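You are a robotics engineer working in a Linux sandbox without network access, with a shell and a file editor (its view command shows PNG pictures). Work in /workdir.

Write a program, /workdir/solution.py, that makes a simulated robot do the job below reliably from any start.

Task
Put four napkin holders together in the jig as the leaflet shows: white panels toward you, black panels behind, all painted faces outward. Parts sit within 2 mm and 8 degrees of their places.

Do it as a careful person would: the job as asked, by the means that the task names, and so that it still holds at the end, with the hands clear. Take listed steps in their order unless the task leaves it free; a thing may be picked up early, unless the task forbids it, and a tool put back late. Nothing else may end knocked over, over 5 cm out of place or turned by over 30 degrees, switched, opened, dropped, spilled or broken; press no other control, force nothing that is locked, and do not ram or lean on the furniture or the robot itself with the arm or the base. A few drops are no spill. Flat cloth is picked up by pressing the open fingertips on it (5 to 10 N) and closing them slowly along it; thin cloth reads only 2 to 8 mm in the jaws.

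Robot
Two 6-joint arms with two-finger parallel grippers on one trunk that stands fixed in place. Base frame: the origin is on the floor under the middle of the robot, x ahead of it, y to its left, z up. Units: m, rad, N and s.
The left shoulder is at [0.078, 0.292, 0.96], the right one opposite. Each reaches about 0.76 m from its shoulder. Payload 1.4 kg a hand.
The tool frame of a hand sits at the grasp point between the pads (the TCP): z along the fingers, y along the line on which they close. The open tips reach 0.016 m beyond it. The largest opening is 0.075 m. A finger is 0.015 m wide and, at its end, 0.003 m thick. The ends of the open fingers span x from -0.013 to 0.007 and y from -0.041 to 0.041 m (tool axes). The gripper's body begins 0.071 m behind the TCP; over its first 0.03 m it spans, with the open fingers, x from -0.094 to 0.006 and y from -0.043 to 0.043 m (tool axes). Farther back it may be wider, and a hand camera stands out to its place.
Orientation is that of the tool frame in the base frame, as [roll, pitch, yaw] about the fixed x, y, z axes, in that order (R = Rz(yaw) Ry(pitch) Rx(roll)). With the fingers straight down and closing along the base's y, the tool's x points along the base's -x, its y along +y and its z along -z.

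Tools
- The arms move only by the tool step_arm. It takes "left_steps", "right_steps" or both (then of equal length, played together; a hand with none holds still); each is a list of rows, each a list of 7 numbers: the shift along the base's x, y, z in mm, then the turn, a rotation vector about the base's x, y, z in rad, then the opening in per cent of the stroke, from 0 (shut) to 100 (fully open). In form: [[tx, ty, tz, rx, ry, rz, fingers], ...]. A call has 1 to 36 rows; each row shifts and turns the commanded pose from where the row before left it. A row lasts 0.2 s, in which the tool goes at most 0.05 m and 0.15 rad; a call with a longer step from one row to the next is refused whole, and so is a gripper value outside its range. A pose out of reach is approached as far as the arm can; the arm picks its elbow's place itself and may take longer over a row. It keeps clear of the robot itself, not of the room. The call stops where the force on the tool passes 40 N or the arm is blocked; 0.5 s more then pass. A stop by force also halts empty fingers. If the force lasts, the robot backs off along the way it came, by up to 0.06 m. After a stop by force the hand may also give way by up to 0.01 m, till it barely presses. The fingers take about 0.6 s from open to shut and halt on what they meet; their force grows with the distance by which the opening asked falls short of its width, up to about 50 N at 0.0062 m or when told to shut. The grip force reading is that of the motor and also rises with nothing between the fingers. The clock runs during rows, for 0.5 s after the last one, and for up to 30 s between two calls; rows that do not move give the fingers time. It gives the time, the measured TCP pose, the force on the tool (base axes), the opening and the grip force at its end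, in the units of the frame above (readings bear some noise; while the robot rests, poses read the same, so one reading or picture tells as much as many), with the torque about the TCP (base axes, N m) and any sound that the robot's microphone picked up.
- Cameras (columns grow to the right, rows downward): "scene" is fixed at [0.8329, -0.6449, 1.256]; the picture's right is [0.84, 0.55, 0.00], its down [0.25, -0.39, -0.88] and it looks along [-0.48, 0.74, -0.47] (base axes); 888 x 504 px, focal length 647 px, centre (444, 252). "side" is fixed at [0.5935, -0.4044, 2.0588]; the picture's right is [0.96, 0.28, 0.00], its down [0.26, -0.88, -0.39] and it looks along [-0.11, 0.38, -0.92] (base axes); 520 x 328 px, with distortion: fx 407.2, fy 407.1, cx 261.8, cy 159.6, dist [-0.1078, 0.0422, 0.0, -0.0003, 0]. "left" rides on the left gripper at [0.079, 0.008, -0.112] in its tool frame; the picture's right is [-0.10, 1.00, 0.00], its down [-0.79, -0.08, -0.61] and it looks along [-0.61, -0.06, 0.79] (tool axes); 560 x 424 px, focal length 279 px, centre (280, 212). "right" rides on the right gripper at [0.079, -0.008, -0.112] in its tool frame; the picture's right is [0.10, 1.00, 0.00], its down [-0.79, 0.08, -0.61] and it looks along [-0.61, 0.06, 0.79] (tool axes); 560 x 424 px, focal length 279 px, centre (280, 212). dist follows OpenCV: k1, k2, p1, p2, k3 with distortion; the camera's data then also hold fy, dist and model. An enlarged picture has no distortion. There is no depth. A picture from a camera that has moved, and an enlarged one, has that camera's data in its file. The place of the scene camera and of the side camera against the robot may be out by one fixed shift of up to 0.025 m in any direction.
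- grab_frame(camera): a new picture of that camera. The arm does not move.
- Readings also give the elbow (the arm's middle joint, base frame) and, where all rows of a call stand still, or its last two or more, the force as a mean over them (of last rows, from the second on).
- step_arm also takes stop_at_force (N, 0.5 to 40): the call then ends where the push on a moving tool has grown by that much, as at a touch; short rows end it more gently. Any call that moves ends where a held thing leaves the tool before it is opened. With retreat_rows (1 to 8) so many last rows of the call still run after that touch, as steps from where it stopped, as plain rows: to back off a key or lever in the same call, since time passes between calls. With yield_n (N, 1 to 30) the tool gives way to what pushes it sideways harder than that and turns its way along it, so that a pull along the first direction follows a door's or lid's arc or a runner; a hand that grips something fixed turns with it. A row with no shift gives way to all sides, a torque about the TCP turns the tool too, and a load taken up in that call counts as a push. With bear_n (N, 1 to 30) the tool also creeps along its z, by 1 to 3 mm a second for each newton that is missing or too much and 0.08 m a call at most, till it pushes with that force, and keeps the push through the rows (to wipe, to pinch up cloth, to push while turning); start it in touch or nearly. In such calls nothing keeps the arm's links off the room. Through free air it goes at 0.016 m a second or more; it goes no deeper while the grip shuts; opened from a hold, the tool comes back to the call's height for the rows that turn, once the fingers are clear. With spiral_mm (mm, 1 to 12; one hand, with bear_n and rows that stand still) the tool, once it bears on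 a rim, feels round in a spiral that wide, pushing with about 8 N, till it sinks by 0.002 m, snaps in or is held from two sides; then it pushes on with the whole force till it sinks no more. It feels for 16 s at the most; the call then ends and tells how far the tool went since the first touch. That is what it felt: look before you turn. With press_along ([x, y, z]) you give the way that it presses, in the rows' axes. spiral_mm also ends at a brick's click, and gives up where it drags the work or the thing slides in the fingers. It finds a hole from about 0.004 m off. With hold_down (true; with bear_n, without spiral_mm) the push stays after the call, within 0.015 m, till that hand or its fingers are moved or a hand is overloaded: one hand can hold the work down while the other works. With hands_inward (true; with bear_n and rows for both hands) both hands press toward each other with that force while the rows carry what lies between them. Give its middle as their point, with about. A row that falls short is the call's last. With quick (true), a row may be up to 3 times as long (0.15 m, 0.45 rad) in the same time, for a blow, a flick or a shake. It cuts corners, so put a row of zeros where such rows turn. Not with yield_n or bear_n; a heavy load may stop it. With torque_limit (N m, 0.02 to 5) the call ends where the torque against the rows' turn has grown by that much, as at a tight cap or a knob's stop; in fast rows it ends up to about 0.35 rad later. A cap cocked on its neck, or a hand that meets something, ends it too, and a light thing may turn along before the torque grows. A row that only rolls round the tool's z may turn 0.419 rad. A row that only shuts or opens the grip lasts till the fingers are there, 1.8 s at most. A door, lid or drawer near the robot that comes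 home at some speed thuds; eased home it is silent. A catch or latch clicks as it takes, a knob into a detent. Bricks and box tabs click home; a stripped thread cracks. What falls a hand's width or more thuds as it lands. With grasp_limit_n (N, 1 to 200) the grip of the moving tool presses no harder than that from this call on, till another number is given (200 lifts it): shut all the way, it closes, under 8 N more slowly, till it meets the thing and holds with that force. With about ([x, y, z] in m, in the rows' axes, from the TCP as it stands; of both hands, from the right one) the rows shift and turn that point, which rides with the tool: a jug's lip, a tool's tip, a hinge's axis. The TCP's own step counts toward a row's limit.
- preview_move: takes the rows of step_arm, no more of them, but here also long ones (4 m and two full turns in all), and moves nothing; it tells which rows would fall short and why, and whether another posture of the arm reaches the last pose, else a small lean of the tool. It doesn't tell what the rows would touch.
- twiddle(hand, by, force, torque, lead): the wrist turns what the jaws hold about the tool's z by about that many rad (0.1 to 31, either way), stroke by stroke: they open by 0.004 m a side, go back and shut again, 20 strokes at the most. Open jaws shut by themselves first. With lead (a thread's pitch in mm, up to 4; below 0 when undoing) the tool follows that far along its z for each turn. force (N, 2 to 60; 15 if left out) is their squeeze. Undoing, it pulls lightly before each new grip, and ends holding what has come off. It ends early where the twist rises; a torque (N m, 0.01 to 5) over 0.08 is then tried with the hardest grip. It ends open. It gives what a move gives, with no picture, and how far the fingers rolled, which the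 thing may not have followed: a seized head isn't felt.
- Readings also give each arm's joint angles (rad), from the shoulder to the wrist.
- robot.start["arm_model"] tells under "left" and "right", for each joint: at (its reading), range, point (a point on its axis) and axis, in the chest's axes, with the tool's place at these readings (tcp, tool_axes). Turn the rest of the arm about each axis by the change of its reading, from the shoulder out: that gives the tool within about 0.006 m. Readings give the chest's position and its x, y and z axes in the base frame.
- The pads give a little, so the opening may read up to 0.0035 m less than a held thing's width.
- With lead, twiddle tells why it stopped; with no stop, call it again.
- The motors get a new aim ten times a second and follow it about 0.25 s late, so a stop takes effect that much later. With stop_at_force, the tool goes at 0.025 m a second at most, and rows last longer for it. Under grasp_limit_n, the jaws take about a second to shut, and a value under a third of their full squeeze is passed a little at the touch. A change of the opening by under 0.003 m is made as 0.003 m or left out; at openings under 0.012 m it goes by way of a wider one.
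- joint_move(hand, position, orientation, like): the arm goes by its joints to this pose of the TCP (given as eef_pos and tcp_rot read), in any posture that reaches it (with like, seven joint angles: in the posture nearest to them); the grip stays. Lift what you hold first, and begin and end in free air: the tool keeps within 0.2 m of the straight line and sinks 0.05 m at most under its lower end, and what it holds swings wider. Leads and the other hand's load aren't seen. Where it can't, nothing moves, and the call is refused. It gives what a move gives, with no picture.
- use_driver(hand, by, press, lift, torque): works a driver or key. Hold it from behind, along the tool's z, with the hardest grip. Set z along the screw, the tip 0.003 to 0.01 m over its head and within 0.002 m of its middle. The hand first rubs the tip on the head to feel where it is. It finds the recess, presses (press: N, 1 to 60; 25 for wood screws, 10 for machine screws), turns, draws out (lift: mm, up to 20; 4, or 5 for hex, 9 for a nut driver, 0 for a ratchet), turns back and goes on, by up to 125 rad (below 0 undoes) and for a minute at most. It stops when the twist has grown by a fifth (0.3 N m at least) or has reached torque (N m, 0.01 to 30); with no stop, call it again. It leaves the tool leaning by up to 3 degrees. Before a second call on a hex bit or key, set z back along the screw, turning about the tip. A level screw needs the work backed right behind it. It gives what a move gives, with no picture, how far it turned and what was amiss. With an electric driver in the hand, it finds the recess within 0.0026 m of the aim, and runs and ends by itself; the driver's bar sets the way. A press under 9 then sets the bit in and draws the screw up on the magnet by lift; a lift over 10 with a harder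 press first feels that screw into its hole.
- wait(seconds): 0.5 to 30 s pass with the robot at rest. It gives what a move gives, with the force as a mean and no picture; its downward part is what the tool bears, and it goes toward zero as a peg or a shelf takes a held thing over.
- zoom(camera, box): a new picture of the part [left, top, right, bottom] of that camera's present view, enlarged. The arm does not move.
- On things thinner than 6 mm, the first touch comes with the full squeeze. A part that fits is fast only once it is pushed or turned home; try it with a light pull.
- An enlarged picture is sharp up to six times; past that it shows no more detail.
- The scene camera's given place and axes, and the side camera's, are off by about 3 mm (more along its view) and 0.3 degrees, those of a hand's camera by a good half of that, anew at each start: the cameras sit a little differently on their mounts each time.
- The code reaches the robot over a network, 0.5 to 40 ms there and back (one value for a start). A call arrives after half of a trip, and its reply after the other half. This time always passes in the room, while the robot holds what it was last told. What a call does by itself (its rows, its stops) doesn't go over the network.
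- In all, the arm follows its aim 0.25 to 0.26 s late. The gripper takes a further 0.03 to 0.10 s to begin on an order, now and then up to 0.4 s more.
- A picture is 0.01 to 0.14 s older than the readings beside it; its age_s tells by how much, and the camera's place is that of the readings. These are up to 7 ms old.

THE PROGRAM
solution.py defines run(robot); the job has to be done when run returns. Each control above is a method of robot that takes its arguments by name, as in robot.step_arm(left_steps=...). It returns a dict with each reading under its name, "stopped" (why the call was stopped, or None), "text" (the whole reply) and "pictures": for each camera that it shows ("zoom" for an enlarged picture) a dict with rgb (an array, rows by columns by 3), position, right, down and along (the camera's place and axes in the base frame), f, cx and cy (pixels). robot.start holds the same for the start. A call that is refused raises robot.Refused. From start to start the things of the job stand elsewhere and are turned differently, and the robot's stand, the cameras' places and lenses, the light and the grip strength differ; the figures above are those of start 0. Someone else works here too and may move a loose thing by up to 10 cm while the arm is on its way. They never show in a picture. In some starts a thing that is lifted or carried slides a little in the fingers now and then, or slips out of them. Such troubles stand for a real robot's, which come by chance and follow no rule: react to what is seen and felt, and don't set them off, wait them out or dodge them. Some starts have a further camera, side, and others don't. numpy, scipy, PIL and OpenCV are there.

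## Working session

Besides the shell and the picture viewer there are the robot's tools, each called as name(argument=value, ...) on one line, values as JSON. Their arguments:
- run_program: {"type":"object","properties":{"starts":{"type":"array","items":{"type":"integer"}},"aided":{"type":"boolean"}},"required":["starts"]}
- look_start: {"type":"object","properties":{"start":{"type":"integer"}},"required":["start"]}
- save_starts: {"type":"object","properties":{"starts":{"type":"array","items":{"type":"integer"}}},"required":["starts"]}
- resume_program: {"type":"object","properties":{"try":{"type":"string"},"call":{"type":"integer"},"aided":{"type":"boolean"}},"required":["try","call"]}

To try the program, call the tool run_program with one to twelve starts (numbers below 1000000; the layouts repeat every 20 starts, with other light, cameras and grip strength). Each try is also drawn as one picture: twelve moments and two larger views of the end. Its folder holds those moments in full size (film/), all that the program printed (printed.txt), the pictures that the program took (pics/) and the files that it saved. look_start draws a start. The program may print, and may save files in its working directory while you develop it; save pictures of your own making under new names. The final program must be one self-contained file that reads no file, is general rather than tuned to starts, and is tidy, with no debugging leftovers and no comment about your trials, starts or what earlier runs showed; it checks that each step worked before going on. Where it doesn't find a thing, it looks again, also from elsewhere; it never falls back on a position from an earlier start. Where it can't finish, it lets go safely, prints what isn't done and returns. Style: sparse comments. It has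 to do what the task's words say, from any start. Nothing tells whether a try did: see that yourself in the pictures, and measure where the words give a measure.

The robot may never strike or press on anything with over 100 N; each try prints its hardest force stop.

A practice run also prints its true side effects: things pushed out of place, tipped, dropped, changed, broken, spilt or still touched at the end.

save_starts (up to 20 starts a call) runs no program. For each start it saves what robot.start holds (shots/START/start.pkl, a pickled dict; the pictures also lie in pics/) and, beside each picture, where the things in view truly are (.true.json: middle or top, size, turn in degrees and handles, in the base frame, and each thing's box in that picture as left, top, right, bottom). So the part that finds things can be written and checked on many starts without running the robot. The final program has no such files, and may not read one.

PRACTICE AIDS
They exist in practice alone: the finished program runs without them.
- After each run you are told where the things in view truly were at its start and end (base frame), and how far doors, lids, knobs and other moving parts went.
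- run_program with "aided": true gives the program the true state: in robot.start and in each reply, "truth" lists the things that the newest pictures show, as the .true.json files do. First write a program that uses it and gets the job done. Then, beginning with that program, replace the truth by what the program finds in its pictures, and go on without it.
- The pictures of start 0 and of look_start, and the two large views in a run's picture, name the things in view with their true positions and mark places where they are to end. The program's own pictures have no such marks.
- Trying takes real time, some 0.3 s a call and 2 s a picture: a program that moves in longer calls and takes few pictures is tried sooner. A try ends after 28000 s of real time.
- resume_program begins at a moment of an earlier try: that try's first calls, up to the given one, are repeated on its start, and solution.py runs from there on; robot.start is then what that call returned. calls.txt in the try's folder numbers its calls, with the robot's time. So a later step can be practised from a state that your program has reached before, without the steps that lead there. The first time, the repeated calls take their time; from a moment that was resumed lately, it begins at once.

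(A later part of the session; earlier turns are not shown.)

```bash
cd /workdir && cat parts/d_arm.py
```

```text
# ---------------------------------------------------------------- the arms

SHOULDER, UPPER, FORE, LINK, FLANGE = 0.02, 0.264, 0.25224, 0.074, shift(0.044, 0, 0.1662)
# The elbow stays bent: stretched out, the arm reads its joints' friction as large forces.
LOWEST = np.array([-2.0, -1.45, 0.43, -1.22, -1.45, -1.99])
HIGHEST = np.array([2.0, 1.98, 2.72, 1.72, 1.45, 1.99])
LEVERS = np.array([0.5, 0.5, 0.4, 0.25, 0.2, 0.12])
STROKE = 0.075
TRANSIT = 12 * MM
PALM_SKIN = np.vstack([skin(solid, 30 * MM) for solid in PALM])
LINK_SKINS = [skin(solid, 60 * MM) for solid in LINKS]
FINGER_SKIN = np.vstack([skin(solid, step * MM) for solid, step in zip(finger_solids(0), (9, 16, 30))])


def forward(q):
    """Frames of upper arm, forearm, wrist and tool, from the arm's root."""
    swing, lift, elbow, pitch, yaw, roll = np.moveaxis(q, -1, 0)
    upper = rot("z", swing) @ shift(SHOULDER) @ rot("y", lift)
    fore = upper @ shift(z=UPPER) @ rot("y", elbow)
    wrist = fore @ shift(z=FORE) @ rot("y", pitch) @ shift(z=LINK)
    return upper, fore, wrist, wrist @ rot("x", yaw) @ rot("z", roll) @ FLANGE


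def inverse(T):
    """Joint angles for tool poses; out of reach the elbow comes out negative."""
    x, y, z = np.moveaxis((T @ inv(FLANGE))[..., :3, 3], -1, 0)
    swing = np.arctan2(y, x)
    M = rot("z", -swing) @ T
    tip = np.arctan2(M[..., 0, 2], M[..., 2, 2]) % (2 * math.pi)
    out, up = np.hypot(x, y) - SHOULDER - LINK * np.sin(tip), z - LINK * np.cos(tip)
    cosine = (out ** 2 + up ** 2 - UPPER ** 2 - FORE ** 2) / (2 * UPPER * FORE)
    elbow = np.arccos(np.clip(cosine, -1, 1)) + np.minimum(1 - cosine, 0)
    lift = np.arctan2(out, up) - np.arctan2(FORE * np.sin(elbow), UPPER + FORE * np.cos(elbow))
    yaw, roll = -np.arcsin(np.clip(M[..., 1, 2], -1, 1)), np.arctan2(M[..., 1, 0], M[..., 1, 1])
    return np.stack([swing, lift, elbow, tip - lift - elbow, yaw, roll], -1)


def leeway(q, stretch=False):
    """How far joint angles are from their nearest limit. For far things the elbow may stretch a little more."""
    return np.minimum(q - LOWEST + [0, 0, 0.14 * stretch, 0, 0, 0], HIGHEST - q).min(-1)


def hand_skin(opening):
    """Points on a hand, and the room that each needs: least at the fingertips."""
    finger = FINGER_SKIN + [0, opening / 2, 0]
    points = np.vstack([finger, finger * [1, -1, 1], PALM_SKIN])
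    return points, np.clip(0.09 * (15 * MM - points[:, 2]), 0, 8 * MM)


def damped(step):
    """A correction with its small parts cut down, since each move scatters by about as much."""
    return step * (1 - 0.45 * np.exp(-(step / np.repeat([2.5 * MM, 0.6 * DEG], 3)) ** 2))


class Rig:
    """Kalman filter for where the station stands and how each arm differs from its readings.

    Each arm has joint offsets, sag under its own weight, play that changes as it moves, and a tool offset.
    """
    PLAY = np.array([0.2, 0.15, 0.2, 0.25, 0.3, 0.3]) * DEG
    BACKLASH = np.array([0.15, 0.03, 0.03, 0.05, 0.3, 0.15]) * DEG

    def __init__(self, station, rough):
        arm = np.r_[[2.2 * DEG] * 6, [0.8 * DEG] * 3, self.PLAY, [1 * MM] * 3, [0.2 * DEG] * 3]
        self.station, self.state = station, np.zeros(48)
        place, turn = (25 * MM, 3 * DEG) if rough else (13 * MM, 0.5 * DEG)
        self.cov = np.diag(np.r_[place, place, 2 * MM, 0.05 * DEG, 0.05 * DEG, turn, arm, arm] ** 2)

    def floor(self, state=None):
        """The robot's base frame, seen from the station."""
        return inv(nudged(self.station, (self.state if state is None else state)[:6]))

    @staticmethod
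    def slant(q, own):
        lift, fore, tip = (np.sin(q[..., 1:k].sum(-1)) for k in (2, 3, 4))
        loads = np.stack([0.6 * lift + 0.4 * fore, fore, tip], -1)
        return own[:6] + own[9:15] + (loads * own[6:9]) @ np.eye(6)[1:4]

    def frames(self, arm, q, state=None):
        own = (self.state if state is None else state)[arm.block]
        root = self.floor(state) @ arm.root
        *links, tool = (root @ T for T in forward(q + self.slant(q, own)))
        return *links, tool @ pose(own[15:18], own[18:])

    def joints(self, arm, tool):
        own = self.state[arm.block]
        q = inverse(inv(self.floor() @ arm.root) @ tool @ inv(pose(own[15:18], own[18:])))
        return q - self.slant(q - self.slant(q, own), own)

    def moved(self, arm, change):
        play = np.arange(9, 15) + arm.block.start
        keep = np.ones(len(self.state))
        keep[play] = np.exp(-abs(change) / 0.4 - norm(change) / 2)
        self.state *= keep
        self.cov *= np.outer(keep, keep)
        self.cov[play, play] += (1 - keep[play] ** 2) * self.PLAY ** 2 + np.minimum(abs(change), self.BACKLASH) ** 2

    def sensitivity(self, arm):
        """How the hand camera's pose depends on the state."""
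        def camera(state):
            return self.frames(arm, arm.q, state)[-1] @ arm.mount

        H, plain = np.zeros((6, len(self.state))), camera(0 * self.state)
        for k in np.r_[:6, arm.block]:
            H[:, k] = gap(plain, camera(1e-5 * np.eye(len(self.state))[k])) / 1e-5
        return H

    def loosened(self, arm, angle):
        play, cov = np.arange(9, 15) + arm.block.start, self.cov.copy()
        cov[play, play] += angle ** 2
        return cov

    def absorb(self, arm, cov, H, camera, information):
        gain = cov @ H.T @ inv(np.eye(6) + information @ H @ cov @ H.T) @ information
        before = self.state
        for _ in range(4):
            self.state = before + gain @ (gap(arm.tool @ arm.mount, camera) + H @ (self.state - before))
        cov = cov - gain @ H @ cov
        self.cov = (cov + cov.T) / 2


class Arm:
    def __init__(self, cell, side):
        self.cell, self.robot, self.side = cell, cell.robot, side
        sign = 1 if side == "left" else -1
        self.block = slice(6, 27) if side == "left" else slice(27, 48)
        self.root = cell.chest @ shift(0.06, 0.3 * sign)
        self.rest = np.array([0.35 * sign, -0.2, 1.5, 1.6, 0, 0])
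        self.read(self.robot.start)
        self.lens = View(self.robot.start["pictures"][side])
        self.mount = inv(self.reading) @ self.lens.stated
        self.asked, self.calibrated = STROKE, False
        self.load = self.grasp = self.width = None
        self.barred = []

    def read(self, reply):
        turn = Rotation.from_euler("xyz", reply[self.side + "_tcp_rot"]).as_rotvec()
        self.reading = pose(reply[self.side + "_eef_pos"], turn)
        self.q = inverse(inv(self.root) @ self.reading)
        self.opening = reply[self.side + "_opening"]

    @property
    def tool(self):
        return self.cell.rig.frames(self, self.q)[-1]

    @property
    def cargo(self):
        return None if self.load is None else carry(inv(self.grasp), self.load.skin)

    def joints(self, tool):
        return self.cell.rig.joints(self, tool)

    def bodies(self, q=None):
        *links, tool = self.cell.rig.frames(self, self.q if q is None else q)
        return [Body(finger_solids(round(self.opening, 3)) + PALM, tool)] + [Body([s], T) for s, T in zip(LINKS, links)]

    def room(self, q, bodies, opening=None, cargo=None):
        """Clearance of the arm at each of these joint angles. Cargo is points that ride with the tool."""
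        *links, tool = self.cell.rig.frames(self, q)
        points, margins = hand_skin(self.opening if opening is None else opening)
        if cargo is not None:
            points, margins = np.vstack([points, cargo]), np.r_[margins, np.zeros(len(cargo))]
        limbs = np.hstack([carry(T, points) for T, points in zip(links[1:], LINK_SKINS[1:])])
        room = clearance(np.hstack([carry(tool, points), limbs]), np.r_[margins, [8 * MM] * limbs.shape[1]], bodies)
        for solid, T in zip(LINKS[:2], links):
            local = carry(inv(T) @ tool, points[points[:, 2] > -0.146][::2])
            room = np.minimum(room, 2 * TRANSIT + 4 * (local @ solid.normals.T - solid.offsets).max(2).min(1))
        for posture in self.barred:
            room = np.minimum(room, abs(q - posture) @ LEVERS - 0.04)
        return room

    # -- moving

    def step(self, rows, **options):
        rows = [[*map(float, row[:3] / MM), *map(float, row[3:]), 100 * (self.asked / STROKE)] for row in np.array(rows)]
        for k in range(0, len(rows), 36):
            reply = self.robot.step_arm(**{self.side + "_steps": rows[k:k + 36]}, **options)
            self.cell.note(reply)
            if reply["stopped"]:
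                return reply["stopped"]
        return None

    def grip(self, opening):
        before, self.asked = self.asked, min(opening, STROKE)
        if self.asked != before:
            self.step(np.zeros((3, 6)))

    def follow(self, tools, pace, **options):
        """Shift and turn the commanded pose as from each of these tool poses to the next."""
        q, rows = self.joints(np.array(tools)), []
        # At the end of its reach the arm keeps a bend, and gets time to settle.
        q += np.maximum(0.25 - q[:, 2:3], 0) * [0, -0.49, 1, -0.51, 0, 0]
        readings = self.root @ forward(q)[-1]
        for change in map(gap, readings, readings[1:]):
            count = 1 + int(max(norm(change[:3]) / pace, norm(change[3:]) / min(12 * pace, 0.08)))
            rows += [change / count] * count
        return self.step(rows + [np.zeros(6)] * (3 if q[-1, 2] < 0.55 else 0), **options)

    def move(self, goal, pace=15 * MM, **options):
        return self.follow([self.tool, goal], pace, **options)

    def balk(self, q):
        """The arm does not get on towards these joint angles: back off, and shun that way for now."""
        ahead = (q - self.q) / (abs(q - self.q) @ LEVERS)
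        self.barred.append(self.q + 0.04 * ahead)
        self.sweep(self.q - 0.02 * ahead)
        raise Setback(f"the {self.side} arm is held back")

    def steer(self, goal, look, near, tries=4, **options):
        """Move and look in turns till the tool is near its goal."""
        for _ in range(tries):
            start = self.tool
            aim = nudged(start, damped(gap(start, goal())))
            stopped = self.move(aim, **options)
            if not stopped and amiss(self.tool, aim) > max(12 * MM, 0.6 * amiss(start, aim)):
                self.balk(self.joints(aim))
            if look:
                look()
            if stopped or amiss(self.tool, goal()) < near:
                break

    def sweep(self, q):
        """Go straight in joint space, easing in and out."""
        change = q - self.q
        count = 2 + int(max(abs(change) @ LEVERS / 0.04, abs(change).sum() / 0.1))
        shares = np.linspace(0, 1, count + 1)
        shares -= 0.4 * np.sin(2 * math.pi * shares) / (2 * math.pi)
        readings = self.root @ forward(self.q + shares[:, None] * change)[-1]
        return self.step(list(map(gap, readings, readings[1:])))

    def route(self, goal):
        """Joint angles to pass on a free way to the goal, or None."""
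        cargo, bodies = self.cargo, self.cell.obstacles(self)
        ends = self.room(np.array([self.q, goal]), bodies, cargo=cargo)

        def free(a, b):
            line = np.linspace(a, b, 2 + int(abs(b - a) @ LEVERS / 0.015))
            need = np.full(len(line), TRANSIT)
            for q, room in zip((self.q, goal), ends):
                need = np.minimum(need, room - 1 * MM + 0.1 * abs(line - q) @ LEVERS)
            return np.all(self.room(line, bodies, cargo=cargo) >= need)

        if free(self.q, goal):
            return [goal]
        for scatter in (0.12, 0.3, 0.6):
            mix = np.clip(random.uniform(-0.3, 1.3, (200, 1)), 0, 1)
            vias = self.q + mix * (goal - self.q) + scatter * (random.normal(size=(200, 6)) - [0, 1, 0, 0, 0, 0])
            vias = vias[leeway(vias) > 0]
            nodes = np.vstack([self.q, goal, vias[self.room(vias, bodies, cargo=cargo) > 1.5 * TRANSIT][:50]])
            lengths = norm((nodes[:, None] - nodes) * LEVERS, axis=2) + 0.05
            lengths[0, 1] = lengths[1, 0] = np.inf
            sound = set()
            for _ in range(120):
                before = dijkstra(lengths, indices=1, return_predecessors=True)[1]
                if before[0] < 0:
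                    break
                way = [0]
                while way[-1] != 1:
                    way.append(before[way[-1]])
                for a, b in zip(way, way[1:]):
                    if (a, b) not in sound and not free(nodes[a], nodes[b]):
                        lengths[a, b] = lengths[b, a] = np.inf
                        break
                    sound.add((a, b))
                else:
                    return nodes[way[1:]]
        return None

    def travel(self, goal, way=None):
        way = self.route(goal) if way is None else way
        if way is None:
            raise Setback(f"no free way for the {self.side} arm")
        for q in way:
            stopped = self.sweep(q)
            if stopped:
                raise Setback(f"the {self.side} arm was stopped on its way: {stopped}")
            if amiss(self.tool, self.cell.rig.frames(self, q)[-1]) > 0.045:
                self.balk(q)
        if abs(goal - self.q) @ LEVERS > 8 * MM:
            self.sweep(goal)

    def park(self):
        if abs(self.rest - self.q) @ LEVERS > 0.04:
            way = self.route(self.rest)
            if way is None:
                self.other.travel(self.other.rest)
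            self.travel(self.rest, way)

    # -- looking

    def place_view(self, view):
        tool = self.tool
        view.T = tool @ self.mount
        view.covers = [Body(finger_solids(round(self.opening, 3)) + PALM[:1], tool, rides=True),
                       self.cell.trunk(), *self.other.bodies()]
        return view

    def shoot(self, box=None):
        return self.place_view(self.cell.shoot(self.side, box))

    def frame(self, points, least=100):
        self.lens.T = self.tool @ self.mount
        return self.lens.box(points, least)

    def calibrate(self):
        """Find the fingertips in the hand's own picture, and from them how the camera is mounted."""
        view = self.shoot([170, 120, 390, 280])
        view.covers = []
        tips = Body(fingertip_solids(self.opening), self.tool)
        result = fit_body([view], tips, self.cell.scene(), spread(2.2, 0.05))
        if result.share > 0.7 and result.count > 40:
            self.mount, self.calibrated = inv(tips.T) @ view.T, True
            self.cell.rig.cov = self.cell.rig.loosened(self, 0.5 * DEG)

    def locate(self, box=None):
        """Take a picture and correct the arm's place by the station's edges in it."""
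        cell, rig, view = self.cell, self.cell.rig, self.shoot(box)
        H = rig.sensitivity(self)
        for doubt in (0.03 * DEG, 0.7 * DEG, 1.5 * DEG):
            cov = rig.loosened(self, doubt)
            self.place_view(view).covers += [Body(arm.load.solids, arm.load.T, arm is self) for arm in cell.arms if arm.load]
            result = fit_camera(view, [cell.station], cell.scene(), H @ cov @ H.T + spread(0.3, 0.06))
            unsure = np.trace((H @ cov @ H.T)[:3, :3]) > (12 * MM) ** 2
            view.placed = result.share > 0.55 and result.count > (170 if unsure else 40)
            if view.placed:
                rig.absorb(self, cov, H, view.T, result.information)
                cell.sync()
            if view.placed or result.total < 80:
                break
        return self.place_view(view)

    def viewpoints(self, target, span=(0.18, 0.3), facing=(0, 0, 1), bodies=()):
        """Joint angles from which the camera has a clear sight of the target points, best first."""
        count, middle, facing = 6000, np.mean(target, axis=0), facing / norm(facing)
        away = facing + random.normal(size=(count, 3)) * random.uniform(0.1, 0.8, (count, 1))
        away /= norm(away, axis=1)[:, None]
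        distance = span[0] + (span[1] - span[0]) * random.exponential(0.6, count)
        eye = middle + away * distance[:, None]
        camera = shift(*eye.T) @ rot("z", np.arctan2(away[:, 1], away[:, 0])) @ rot("y", np.arccos(away[:, 2]) - math.pi)
        camera = camera @ rot("z", random.uniform(-math.pi, math.pi, count)) @ rot("x", -0.38)
        q = self.joints(camera @ inv(self.mount))
        cost = (2 * (1 - away @ facing) + 6 * np.maximum(distance - span[1], 0) + distance
                + 0.4 * abs(q - self.q) @ LEVERS + 0.1 * abs(q[:, 4]))
        order = [k for k in np.argsort(cost) if leeway(q[k]) > 0.05]
        obstacles = self.cell.obstacles(self) + list(bodies)
        for batch in np.array_split(order, len(order) // 100 + 1) if order else []:
            for k, room in zip(batch, self.room(q[batch], obstacles, cargo=self.cargo)):
                sight = np.linspace(eye[k], target, 40)[:-2].reshape(1, -1, 3)
                if room > 1.6 * TRANSIT and away[k] @ facing > 0.3 and clearance(sight, 0, obstacles, 1 * MM)[0] > 0:
                    yield q[k]

    def face(self, target, **wishes):
        """Go where the target points are in sight, and look."""
        draws = itertools.chain.from_iterable(self.viewpoints(target, **wishes) for _ in range(6))
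        for q in itertools.islice(draws, 5):
            way = self.route(q)
            if way is not None:
                self.travel(q, way)
                return self.locate()
        raise Setback(f"the {self.side} hand has no view of it")
```

```bash
cd /workdir && cat parts/e_cell.py
```

```text
# ---------------------------------------------------------------- finding things

TABLE_HEIGHT, TABLE_EDGE, TABLE_END = 0.74, -0.195, 0.52
FIELD = np.stack(np.meshgrid(np.arange(-0.57, 0.57, 0.003), np.arange(-0.23, 0.3, 0.003), 0.012), -1)[:, :, 0]
RACKS = [(kind, shift(x, y, 0.0115)) for kind, x in (("white", -0.23), ("black", 0.23))
         for y in (-0.072, -0.024, 0.024, 0.072)]


class Part(Body):
    def __init__(self, kind, T, racked=False):
        super().__init__(SHAPES[kind], T)
        self.kind, self.skin = kind, SKINS[kind]
        self.racked, self.seat = racked, None
        self.half = np.array([50, 25, 2.75] if kind == "base" else [50, 34.5, 1.45]) * MM

    @property
    def top(self):
        """The frame of the face that looks up."""
        return max((self.T @ face for face in FACES[self.kind]), key=lambda T: T[2, 2])

    @property
    def underside(self):
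        """Points all over the lower face, in the frame of the top."""
        return grid(np.linspace(-1, 1, 25), np.linspace(-1, 1, 13), -1).T * (self.half * [1, 1, 2] - [1.5 * MM, 1.5 * MM, 0])

    @property
    def on_table(self):
        return self.top[2, 3] < 2 * self.half[2] + 2 * MM

    def level(self):
        """The nearest pose in which the faces are level."""
        top = self.top
        return shift(*top[:3, 3]) @ rot("z", math.atan2(top[1, 0], top[0, 0])) @ inv(top) @ self.T


def matches(layers, points, reach, count):
    """Level poses, best first, at which score maps are high on some areas of a pattern and low on others.

    A layer is a map and a function that gives these two areas from the pattern's |x| and |y|.
    """
    pitch = points[0, 1, 0] - points[0, 0, 0]
    x, y = np.meshgrid(*[np.arange(-int(reach / pitch), int(reach / pitch) + 1) * pitch] * 2)
    angles = np.arange(0, math.pi, 5 * DEG)
    merits = np.zeros((len(angles), *points.shape[:2]))
    for merit, c, s in zip(merits, np.cos(angles), np.sin(angles)):
        for score, areas in layers:
            high, low = areas(abs(c * x + s * y), abs(c * y - s * x))
            kernel = 0.65 * high / high.sum() - 0.35 * low / low.sum()
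            merit += cv2.filter2D(np.float32(score), -1, kernel, borderType=cv2.BORDER_CONSTANT)
    for _ in range(count):
        k, row, column = np.unravel_index(merits.argmax(), merits.shape)
        yield shift(*points[row, column]) @ rot("z", angles[k]), merits[k, row, column]
        merits[:, norm(points - points[row, column], axis=2) < 0.04] = -1


def framed(half_length, half_width, band):
    def areas(x, y):
        beyond = np.maximum(x - half_length, y - half_width)
        return beyond < 0, (beyond >= 0) & (beyond < band)
    return areas


def bare_table(x, y):
    covered = (y < 0.092) & ((x < 0.135) | (abs(x - 0.23) < 0.063) | (abs(x - 0.375) < 0.045))
    return (x < 0.47) & (y < 0.15) & ~covered, covered


def tone(rgb):
    """Colour features in which shade counts for less than hue."""
    r, g, b = np.moveaxis(np.log(np.asarray(rgb) + 10.0), -1, 0)
    return np.stack([r - g, b - g, 0.5 * g], -1)


def likeness(seen, expected, colour):
    """From -1 where a pixel looks as expected to 1 where it has this colour."""
    seen, expected, colour = tone(seen), tone(expected), tone(colour)
    contrast = ((colour - expected) ** 2).sum(-1)
    score = (((seen - expected) ** 2).sum(-1) - ((seen - colour) ** 2).sum(-1)) / (contrast + 1e-6)
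    return np.clip(1.5 * score, -1, 1) * (contrast > 0.04)


def balanced(view):
    """The picture, scaled so that the table has its usual green."""
    pixels = view.rgb[::4, ::4].reshape(-1, 3)
    green = pixels[(pixels[:, 1] > 1.2 * pixels[:, 0]) & (pixels[:, 1] > 1.12 * pixels[:, 2]) & (pixels[:, 1] > 40)]
    return GREEN / np.percentile(green, 60, axis=0) if len(green) > 100 else np.ones(3)


def streaks(image):
    """For each of twelve bearings, how plainly a straight edge runs through each pixel."""
    x, y = np.meshgrid(*[np.arange(-12, 13)] * 2)
    shade, strength = np.log(image + 15), []
    for bearing in np.arange(12) * 15 * DEG:
        c, s = math.cos(bearing), math.sin(bearing)
        kernel = (c * y - s * x) * np.exp(-((c * y - s * x) / 1.6) ** 2 - ((c * x + s * y) / 9) ** 2)
        strength.append(norm(cv2.filter2D(shade, -1, kernel / kernel[kernel > 0].sum()), axis=2))
    strength = np.array(strength)
    return np.clip(strength / 0.2 - 0.8, 0, 1) * (strength > 0.8 * strength.max(0))


class Traces:
    """The edges in a picture that the known things do not account for."""
    MOOT = 0.25

    def __init__(self, view, scene):
        pixels = np.stack(np.meshgrid(*(np.arange(n, dtype=float) for n in view.size)), -1)
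        self.view = view
        self.depth, colour, owner = view.cast(pixels, scene + view.covers)
        beyond = view.T[1, 3] + self.depth * view.rays(pixels)[..., 1] < TABLE_EDGE - 0.02
        foreign = maximum_filter((owner == 1) | (owner >= len(scene)) | beyond, 9)
        moot = maximum_filter(streaks(colour) > 0.3, (1, 7, 7)) | foreign
        fresh = np.float32(streaks(view.rgb) * ~moot)
        self.maps = {width: np.maximum(uniform_filter(maximum_filter(fresh, (1, width, width)), (1, width // 2, width // 2)),
                                       self.MOOT * moot) for width in (19, 11, 5)}

    def match(self, corners, width):
        """How well the picture bears out each of these outlines; zero where it tells nothing."""
        share = (np.arange(6)[:, None] + 0.5) / 6
        pixels, depth = self.view.project(corners)
        points = np.float32(np.concatenate([pixels, depth[..., None]], -1))
        sides = np.roll(points, -1, axis=1) - points
        bearing = np.rint(np.arctan2(sides[..., 1], sides[..., 0]) / (15 * DEG)).astype(int)[..., None] % 12
        (a, b), (c, d) = np.moveaxis(sides[:, :2, :2], 0, -1)
        broad = np.minimum(abs(a * d - b * c) / (a * a + b * b + c * c + d * d + 1) / 0.15, 1)
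        points = points[:, :, None] + share * sides[:, :, None]
        column, row = np.moveaxis(np.clip(points[..., :2], 0, self.view.size - 1).astype(int), -1, 0)
        shown = self.view.holds(points[..., :2]) & (points[..., 2] < self.depth[row, column] + 4 * MM)
        return broad * np.mean(shown * (self.maps[width][bearing, row, column] - self.MOOT), axis=(1, 2))


def outlines(traces, half, spots):
    """Poses, best first, of a rectangle with these half sides that lies or leans near the spots and fits the traces."""
    corners = np.array([(1, 1, 0), (-1, 1, 0), (-1, -1, 0), (1, -1, 0)]) * half

    def merit(poses, width):
        points = carry(poses, corners)
        return sum(trace.match(points, width) for trace in traces) + 30 * np.minimum(points[..., 2].min(1) + 2 * MM, 0)

    poses = []
    for batch in np.array_split(spots, len(spots) // 20000):
        heading, spin = random.uniform(-math.pi, math.pi, (2, len(batch)))
        tries = rot("z", heading) @ rot("x", random.uniform(0, 1.25, len(batch)) ** 2)
        tries = tries @ rot("z", np.where(random.uniform(size=len(batch)) < 0.5, 0, spin))
        tries[:, :3, 3] = batch - carry(tries, corners)[..., 2].min(1, keepdims=True) * [0, 0, 1]
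        poses.append(tries[np.argsort(-merit(tries, 19))[:60]])
    poses = np.vstack(poses)
    for width, count in ((19, 400), (11, 150), (5, 60)):
        for _ in range(6):
            steps = random.normal(size=(len(poses), 24, 6)) * random.uniform(size=(len(poses), 24, 1)) * width
            steps[:, 0] = 0
            tries = np.repeat(poses, 24, axis=0)
            tries[:, :3, 3] += steps[..., :3].reshape(-1, 3) * 0.4 * MM
            tries[:, :3, :3] = Rotation.from_rotvec(steps[..., 3:].reshape(-1, 3) * 0.6 * DEG).as_matrix() @ tries[:, :3, :3]
            merits = merit(tries, width).reshape(-1, 24)
            poses = tries[np.arange(len(poses)) * 24 + merits.argmax(1)]
        poses = poses[np.argsort(-merits.max(1))[:count]]
    poses = poses[merit(poses, 5) > 0.35]
    while len(poses):
        yield poses[0]
        same = (norm((poses - poses[0])[:, :3, 3], axis=1) < 0.01) & (abs(poses[:, :3, 2] @ poses[0, :3, 2]) > 0.97)
        poses = poses[~same]


def looks_right(part, views, scene):
    """Whether the pictures show paint and raw board on those faces of a part that should have them."""
    votes = [np.zeros(0, bool)]
    for view, (face, raw) in itertools.product(views, zip(FACES[part.kind], (False, True))):
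        points = carry(part.T @ face, grid(np.linspace(-0.85, 0.85, 12), np.linspace(-0.8, 0.8, 8), 0).T * part.half)
        points = points[view.shows(points, scene + [part])]
        sight = (view.T - part.T @ face)[:3, 3]
        if len(points) > 20 and (part.T @ face)[:3, 2] @ sight > 0.25 * norm(sight):
            r, _, b = (view.sample(view.project(points)[0][None])[0] * balanced(view)).T
            votes.append(np.full(len(points), (np.mean(r + 8 > 1.55 * (b + 8)) > 0.7) == raw))
    votes = np.concatenate(votes)
    return len(votes) > 0 and votes.mean() > 0.7


class Cell:
    """The robot, and all that is known of what stands before it."""

    def __init__(self, robot):
        self.robot, self.rig = robot, None
        self.chest = shift(*robot.start["chest position"])
        self.unseen = np.where(abs(FIELD[..., 0]) < 0.48, 1, 0.2)
        self.hints = np.zeros_like(self.unseen)
        self.station = Body(station_solids())
        self.leaflet = Body(leaflet_solids(330), shift(y=0.11))
        self.arms = left, right = Arm(self, "left"), Arm(self, "right")
        left.other, right.other = right, left
        self.parts = [Part(kind, T, racked=True) for kind, T in RACKS]

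    def note(self, reply):
        for arm in self.arms:
            before = arm.q
            arm.read(reply)
            if self.rig:
                self.rig.moved(arm, arm.q - before)
        self.sync()
        for arm in self.arms:
            if arm.load and arm.opening < max(1 * MM, arm.width - 8 * MM):
                part, arm.load = arm.load, None
                self.lose(part)

    def forget(self, part):
        """Count a part as missing, most likely near where it last was."""
        self.parts.remove(part)
        self.unseen = 0.1 + np.exp(-(norm(FIELD[..., :2] - part.T[:2, 3], axis=2) / 0.1) ** 2) * 5

    def lose(self, part):
        self.forget(part)
        raise Setback(f"a {part.kind} part is no longer where it was")

    def wait(self, seconds):
        self.note(self.robot.wait(seconds=seconds))

    def sync(self):
        for arm in self.arms:
            if arm.load:
                arm.load.T = arm.tool @ inv(arm.grasp)

    def shoot(self, camera, box=None):
        if box is None:
            return View(self.robot.grab_frame(camera=camera)["pictures"][camera])
        return View(self.robot.zoom(camera=camera, box=[float(x) for x in box])["pictures"]["zoom"])

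    def scene(self, *without):
        held = [arm.load for arm in self.arms]
        return [self.station, self.leaflet] + [part for part in self.parts if part not in held + list(without)]

    def trunk(self):
        return Body(TRUNK, self.rig.floor() @ self.chest)

    def obstacles(self, arm, *without):
        load = [arm.other.load] if arm.other.load and arm.other.load not in without else []
        return self.scene(*without) + [self.trunk()] + arm.other.bodies() + load

    def spot_station(self, view, doubt):
        """The station's pose in the robot's base frame, if this picture shows it."""
        points = np.stack(np.meshgrid(np.arange(0.1, 1.0, 0.005), np.arange(-0.8, 0.8, 0.005), TABLE_HEIGHT + 0.014), -1)
        points, view.T = points[:, :, 0], view.stated
        pixels, depth = view.project(points)
        r, g, b = np.moveaxis(view.sample(pixels) * balanced(view), -1, 0)
        wood = (r > 1.05 * g) & (g > 0.7 * r) & (b < 0.65 * r) & (r > 90)
        shown = view.holds(pixels) & (depth > 0)
        layers = [(np.where(wood, 1, -1) * shown, framed(0.135, 0.095, 0.03)),
                  (np.where((g > 1.15 * r) & (g > 1.1 * b), 1.5, -1.5) * shown, bare_table)]
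        for T, _ in matches(layers, points, 0.5, 4):
            T = T @ shift(z=-0.014) @ rot("z", 0 if T[:2, 1] @ T[:2, 3] > 0 else math.pi)
            view.T = inv(T) @ view.stated
            whole = Body(self.station.solids + [moved(solid, part.T) for part in self.parts for solid in part.solids])
            for prior in (doubt, spread(3, 1)):
                result = fit_body([view], whole, [], prior)
            found = T @ whole.T
            if result.share > 0.45 and result.count > 120:
                return shift(*found[:2, 3], TABLE_HEIGHT) @ rot("z", math.atan2(found[1, 0], found[0, 0]))
        return None

    def find_station(self):
        station = self.spot_station(View(self.robot.start["pictures"]["scene"]), spread(12, (0.4, 0.4, 2)))
        rough = station is None
        for swing in (0, -0.5, 0.5):
            for arm in self.arms:
                if station is None:
                    arm.sweep(arm.rest * [0, 1, 1, 1, 1, 1] + [swing, 0.2, -0.2, -0.3, 0, 0])
                    station = self.spot_station(self.shoot(arm.side), spread(10, 3))
        if station is None:
            raise Setback("the jig is not to be seen")
        self.rig = Rig(station, rough)

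    def scene_view(self):
        view = self.shoot("scene")
        view.T = self.rig.floor() @ view.stated
        view.covers = [body for arm in self.arms for body in arm.bodies()] + [self.trunk()]
        view.placed = fit_camera(view, [self.station], self.scene(), spread(14, 0.4)).share > 0.45
        return view

    def find_leaflet(self, views):
        x, y, yaw = grid(np.arange(-0.16, 0.17, 0.01), np.arange(0.09, 0.33, 0.008), np.arange(-24, 25, 3) * DEG)
        tries = shift(x, y) @ rot("z", yaw)
        along, up = grid(np.linspace(-0.2, 0.2, 9), [0.03, 0.1, 0.2, 0.35, 0.6])
        face = np.c_[along, up * 0.134, up * 0.265]
        beside = np.vstack([face[abs(along) > 0.19] * [1.1, 1, 1], face[up < 0.05] * [1, 0, 0] - [0, 0.01, 0]])
        merit = 0
        for view in views:
            pixels = np.stack(np.meshgrid(*(np.arange(0, n, 4.0) for n in view.size)), -1)
            score = likeness(view.sample(pixels) * balanced(view), GREEN, WHITE) * (view.cast(pixels, view.covers)[2] < 0)
            for points, sign in ((face, 1), (beside, -1)):
                pixels, depth = view.project(carry(tries, points))
                column, row = np.moveaxis(np.clip(pixels, 0, view.size - 4).astype(int) // 4, -1, 0)
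                merit += sign * (score[row, column] * view.holds(pixels) * (depth > 0)).mean(1)
        scene, most = [body for body in self.scene() if body is not self.leaflet], 30
        for T in (tries[np.argmax(merit)], self.leaflet.T):
            leaflet = Body(leaflet_solids(), T)
            result = fit_body(views, leaflet, scene, spread((12, 6, 0.5), (0.2, 0.2, 2)))
            if result.share > 0.4 and result.count > most:
                self.leaflet, most = leaflet, result.count

    def loose(self, kind=None):
        return [part for part in self.scene()[2:] if not part.seat and kind in (None, part.kind)]

    def refit(self, part, views, priors, others=()):
        """Correct a part's pose from pictures: True if it is there, False if it is gone, None if it is hidden.

        Wider priors are tried only where the first fit is poor, and other poses to start from where all fail.
        """
        before, held, best = part.T, [arm.load for arm in self.arms if arm.load], None
        scene = self.scene() + held
        # An empty pocket has the outline of a lying base.
        least, count = 0.6 if part.kind == "base" and part not in held else 0.45, 20
        for prior in priors:
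            part.T = before
            result = fit_body(views, part, scene, prior)
            if result.share > least and result.count > count:
                best, least, count = part.T, result.share + 0.1, result.count
                if result.share > 0.65:
                    break
        for part.T in others if best is None else ():
            other = fit_body(views, part, scene, priors[-1])
            if other.share > 0.6 and other.count > count:
                best, count = part.T, other.count
                if other.share > 0.85:
                    break
        part.T = before if best is None else best
        return True if best is not None else False if result.total > 30 and result.share < 0.33 else None

    def ground(self, part, view):
        """One picture tells distance poorly: slide a lying part along the line of sight till it rests on something."""
        if part.top[2, 2] > math.cos(1.5 * DEG):
            part.T = part.level()
        sight = (part.top - view.T)[:3, 3]
        if part.top[2, 2] < 0.8 or sight[2] > -0.2 * norm(sight):
            return
        slides = np.arange(5, -5, -0.25)[:, None] * MM * sight / sight[2]
        touching = clearance(carry(part.top, part.underside) + slides[:, None], 0, self.scene(part)) < 0.1 * MM
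        if touching.any() and not touching[0]:
            before, part.T = part.T, shift(*slides[touching.argmax()]) @ part.T
            if not self.refit(part, [view], [spread((2, 2, 0.1), (0.1, 0.1, 2))]):
                part.T = before

    def missing(self):
        return [kind for kind in SHAPES if sum(part.kind == kind for part in self.parts) < 4]

    def try_lying(self, view, kind, face, T):
        """The part of this kind that lies with this face up about where the picture shows T, if there is one."""
        ray = np.r_[(T - view.T)[:3, 3] / (T - view.T)[2, 3], 0, 0, 0]
        best, most = None, 55
        for turn in [0] if kind == "base" else [0, math.pi]:
            for height in np.arange(0.003, 0.04, 0.001):
                part = Part(kind, nudged(T, ray * (height - T[2, 3])) @ rot("z", turn) @ inv(face))
                if clearance(carry(part.T, part.skin)[None], 0, self.scene()[:1] + self.loose("base"))[0] > -0.5 * MM:
                    break
            fit_body([view], part, self.scene(), spread((4, 4, 1), (8, 8, 4), T) + np.outer(ray, ray) * (6 * MM) ** 2)
            result = fit_body([view], part, self.scene(), spread(2, 4))
            known = clearance((part.T @ face)[None, None, :3, 3], 0, self.parts)[0] < 2 * MM
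            if result.share > (0.7 if kind == "base" else 0.6) and result.count > most and not known:
                best, most = part, result.count
        return best

    def signs(self, view):
        """Where a picture shows the table, and how much it looks there like each face of each missing kind."""
        pixels, depth = view.project(FIELD)
        met, expected, owner = view.cast(pixels, self.scene() + view.covers)
        visible = view.holds(pixels) & (depth > 0) & (met > depth - 0.03) & (owner < len(self.scene())) & (owner != 1)
        seen = view.sample(pixels) * balanced(view)
        return visible, [(kind, face, likeness(seen, expected, colour) * visible)
                         for kind in self.missing() for face, colour in zip(FACES[kind], (PAINT[kind], WOOD))]

    def tally(self, view):
        """Note how much of the table this picture covers, and where it hints at a missing part."""
        visible, signs = self.signs(view)
        covered = minimum_filter(visible & (FIELD[..., 1] > TABLE_EDGE), 5)
        self.unseen *= np.where(covered, 0.25, 1)
        self.hints *= ~covered
        for *_, score in signs:
            self.hints = np.maximum(self.hints, covered * minimum_filter(score, 5))

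    def discover(self, view):
        """Update the loose parts from this picture."""
        for part in self.loose():
            if not part.racked and self.refit(part, [view], [spread(2, 2), spread(5, 5)]) is False:
                self.parts.remove(part)
        for kind, face, score in self.signs(view)[1]:
            for T, merit in matches([(score, framed(0.05, 0.025 if kind == "base" else 0.035, 0.012))], FIELD, 0.081, 5):
                if merit < 0.33 or kind not in self.missing():
                    break
                self.parts += filter(None, [self.try_lying(view, kind, face, T)])
        for part in self.loose():
            if not part.racked and view.shows(part.top[None, :3, 3], self.scene())[0]:
                self.ground(part, view)
        self.tally(view)

    def rummage(self, views, around, haunts):
        """Seek the missing parts by their outlines, however they lie or lean, and in the haunts that they may slide into."""
        scene = self.scene()
        traces = [Traces(view, scene) for view in views]
        spots = around * [1, 1, 0] + random.uniform((-1, -1, 0), 1, (200000, 3)) ** [1, 1, 3] * [0.13, 0.13, 0.09]
        for kind in self.missing():
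            part, best, most = Part(kind, np.eye(4)), None, 50
            middle = FACES[kind][0] @ shift(z=-part.half[2])
            flips, turns = grid((0, math.pi), [0] if kind == "base" else (0, math.pi))
            ways = rot("x", flips) @ rot("z", turns) @ inv(middle)
            tries = [T @ way for T in itertools.islice(outlines(traces, part.half, spots), 5) for way in ways]

            def plausible():
                known = clearance((part.T @ middle)[None, None, :3, 3], 0, self.parts)[0] < 2 * MM
                return not known and looks_right(part, views, scene)

            for part.T in tries + [T for owner, T in haunts if owner == kind]:
                if plausible():
                    for prior in (spread(3, 4), spread(1, 1.5)):
                        result = fit_body(views, part, scene, prior)
                    free = clearance(carry(part.T, part.skin)[None], 0, scene[1:])[0]
                    log("   CAND", six(part.T), "%.2f %d %.1f" % (result.share, result.count, free / MM))
                    if free > -5 * MM and result.share > 0.62 and result.count * result.share > most and plausible():
                        best, most = part.T, result.count * result.share
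            if best is not None:
                self.parts.append(Part(kind, best))

    def nearest_arms(self, point):
        return sorted(self.arms, key=lambda arm: norm((self.rig.floor() @ arm.root)[:2, 3] - point[:2]) + bool(arm.load))

    def search(self, haunts):
        """Look over the table for the missing parts, first where they are most likely."""
        views, overview = [], self.scene_view()
        if overview.placed:
            self.tally(overview)
        for count in range(14):
            worth = self.unseen * (1 + 200 * self.hints) * (FIELD[..., 1] < 0.2) * (FIELD[..., 1] > TABLE_EDGE)
            worth = cv2.GaussianBlur(worth, (0, 0), 20, borderType=cv2.BORDER_CONSTANT)
            spot = FIELD[np.unravel_index(worth.argmax(), worth.shape)]
            self.unseen *= np.where(norm(FIELD - spot, axis=2) < 0.08, 0.5, 1)
            # From above, a panel that stands shows only its edge.
            slanted = count % 2 and "base" not in self.missing()
            facing = np.array([0, -slanted, 1.0]) + random.normal(size=3) * [0.3, 0.2, 0]
            for arm in self.nearest_arms(spot):
                with contextlib.suppress(Setback):
                    arm.other.park()
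                    view = arm.face([spot * [1, 1, 0] + [0, 0, 0.04]], span=(0.23, 0.3), facing=facing)
                    self.discover(view)
                    views += [view] if view.placed else []
                    break
            if self.missing() and len(views) > 1:
                self.rummage(views[-3:], spot, haunts)
            if not self.missing():
                return
        raise Setback(f"a {self.missing()[0]} part is not to be found")

    def survey(self):
        """Find the jig and the leaflet, and teach each hand's camera where it is."""
        self.find_station()
        views = [view for view in [self.scene_view()] if view.placed]
        if views:
            self.find_leaflet(views)
        for arm in self.nearest_arms(np.zeros(3))[::-1]:
            for attempt in range(4):
                arm.other.park()
                view = arm.face([[0, 0, 0.04]], span=(0.3, 0.36))
                if view.placed and not arm.calibrated:
                    self.discover(view)
                    arm.calibrate()
                    view = arm.locate()
                if view.placed and (arm.calibrated or attempt > 1):
                    break
            else:
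                raise Setback(f"the {arm.side} hand's camera does not make out the jig")
            views.append(view)
            self.find_leaflet(views)
            self.discover(view)
```

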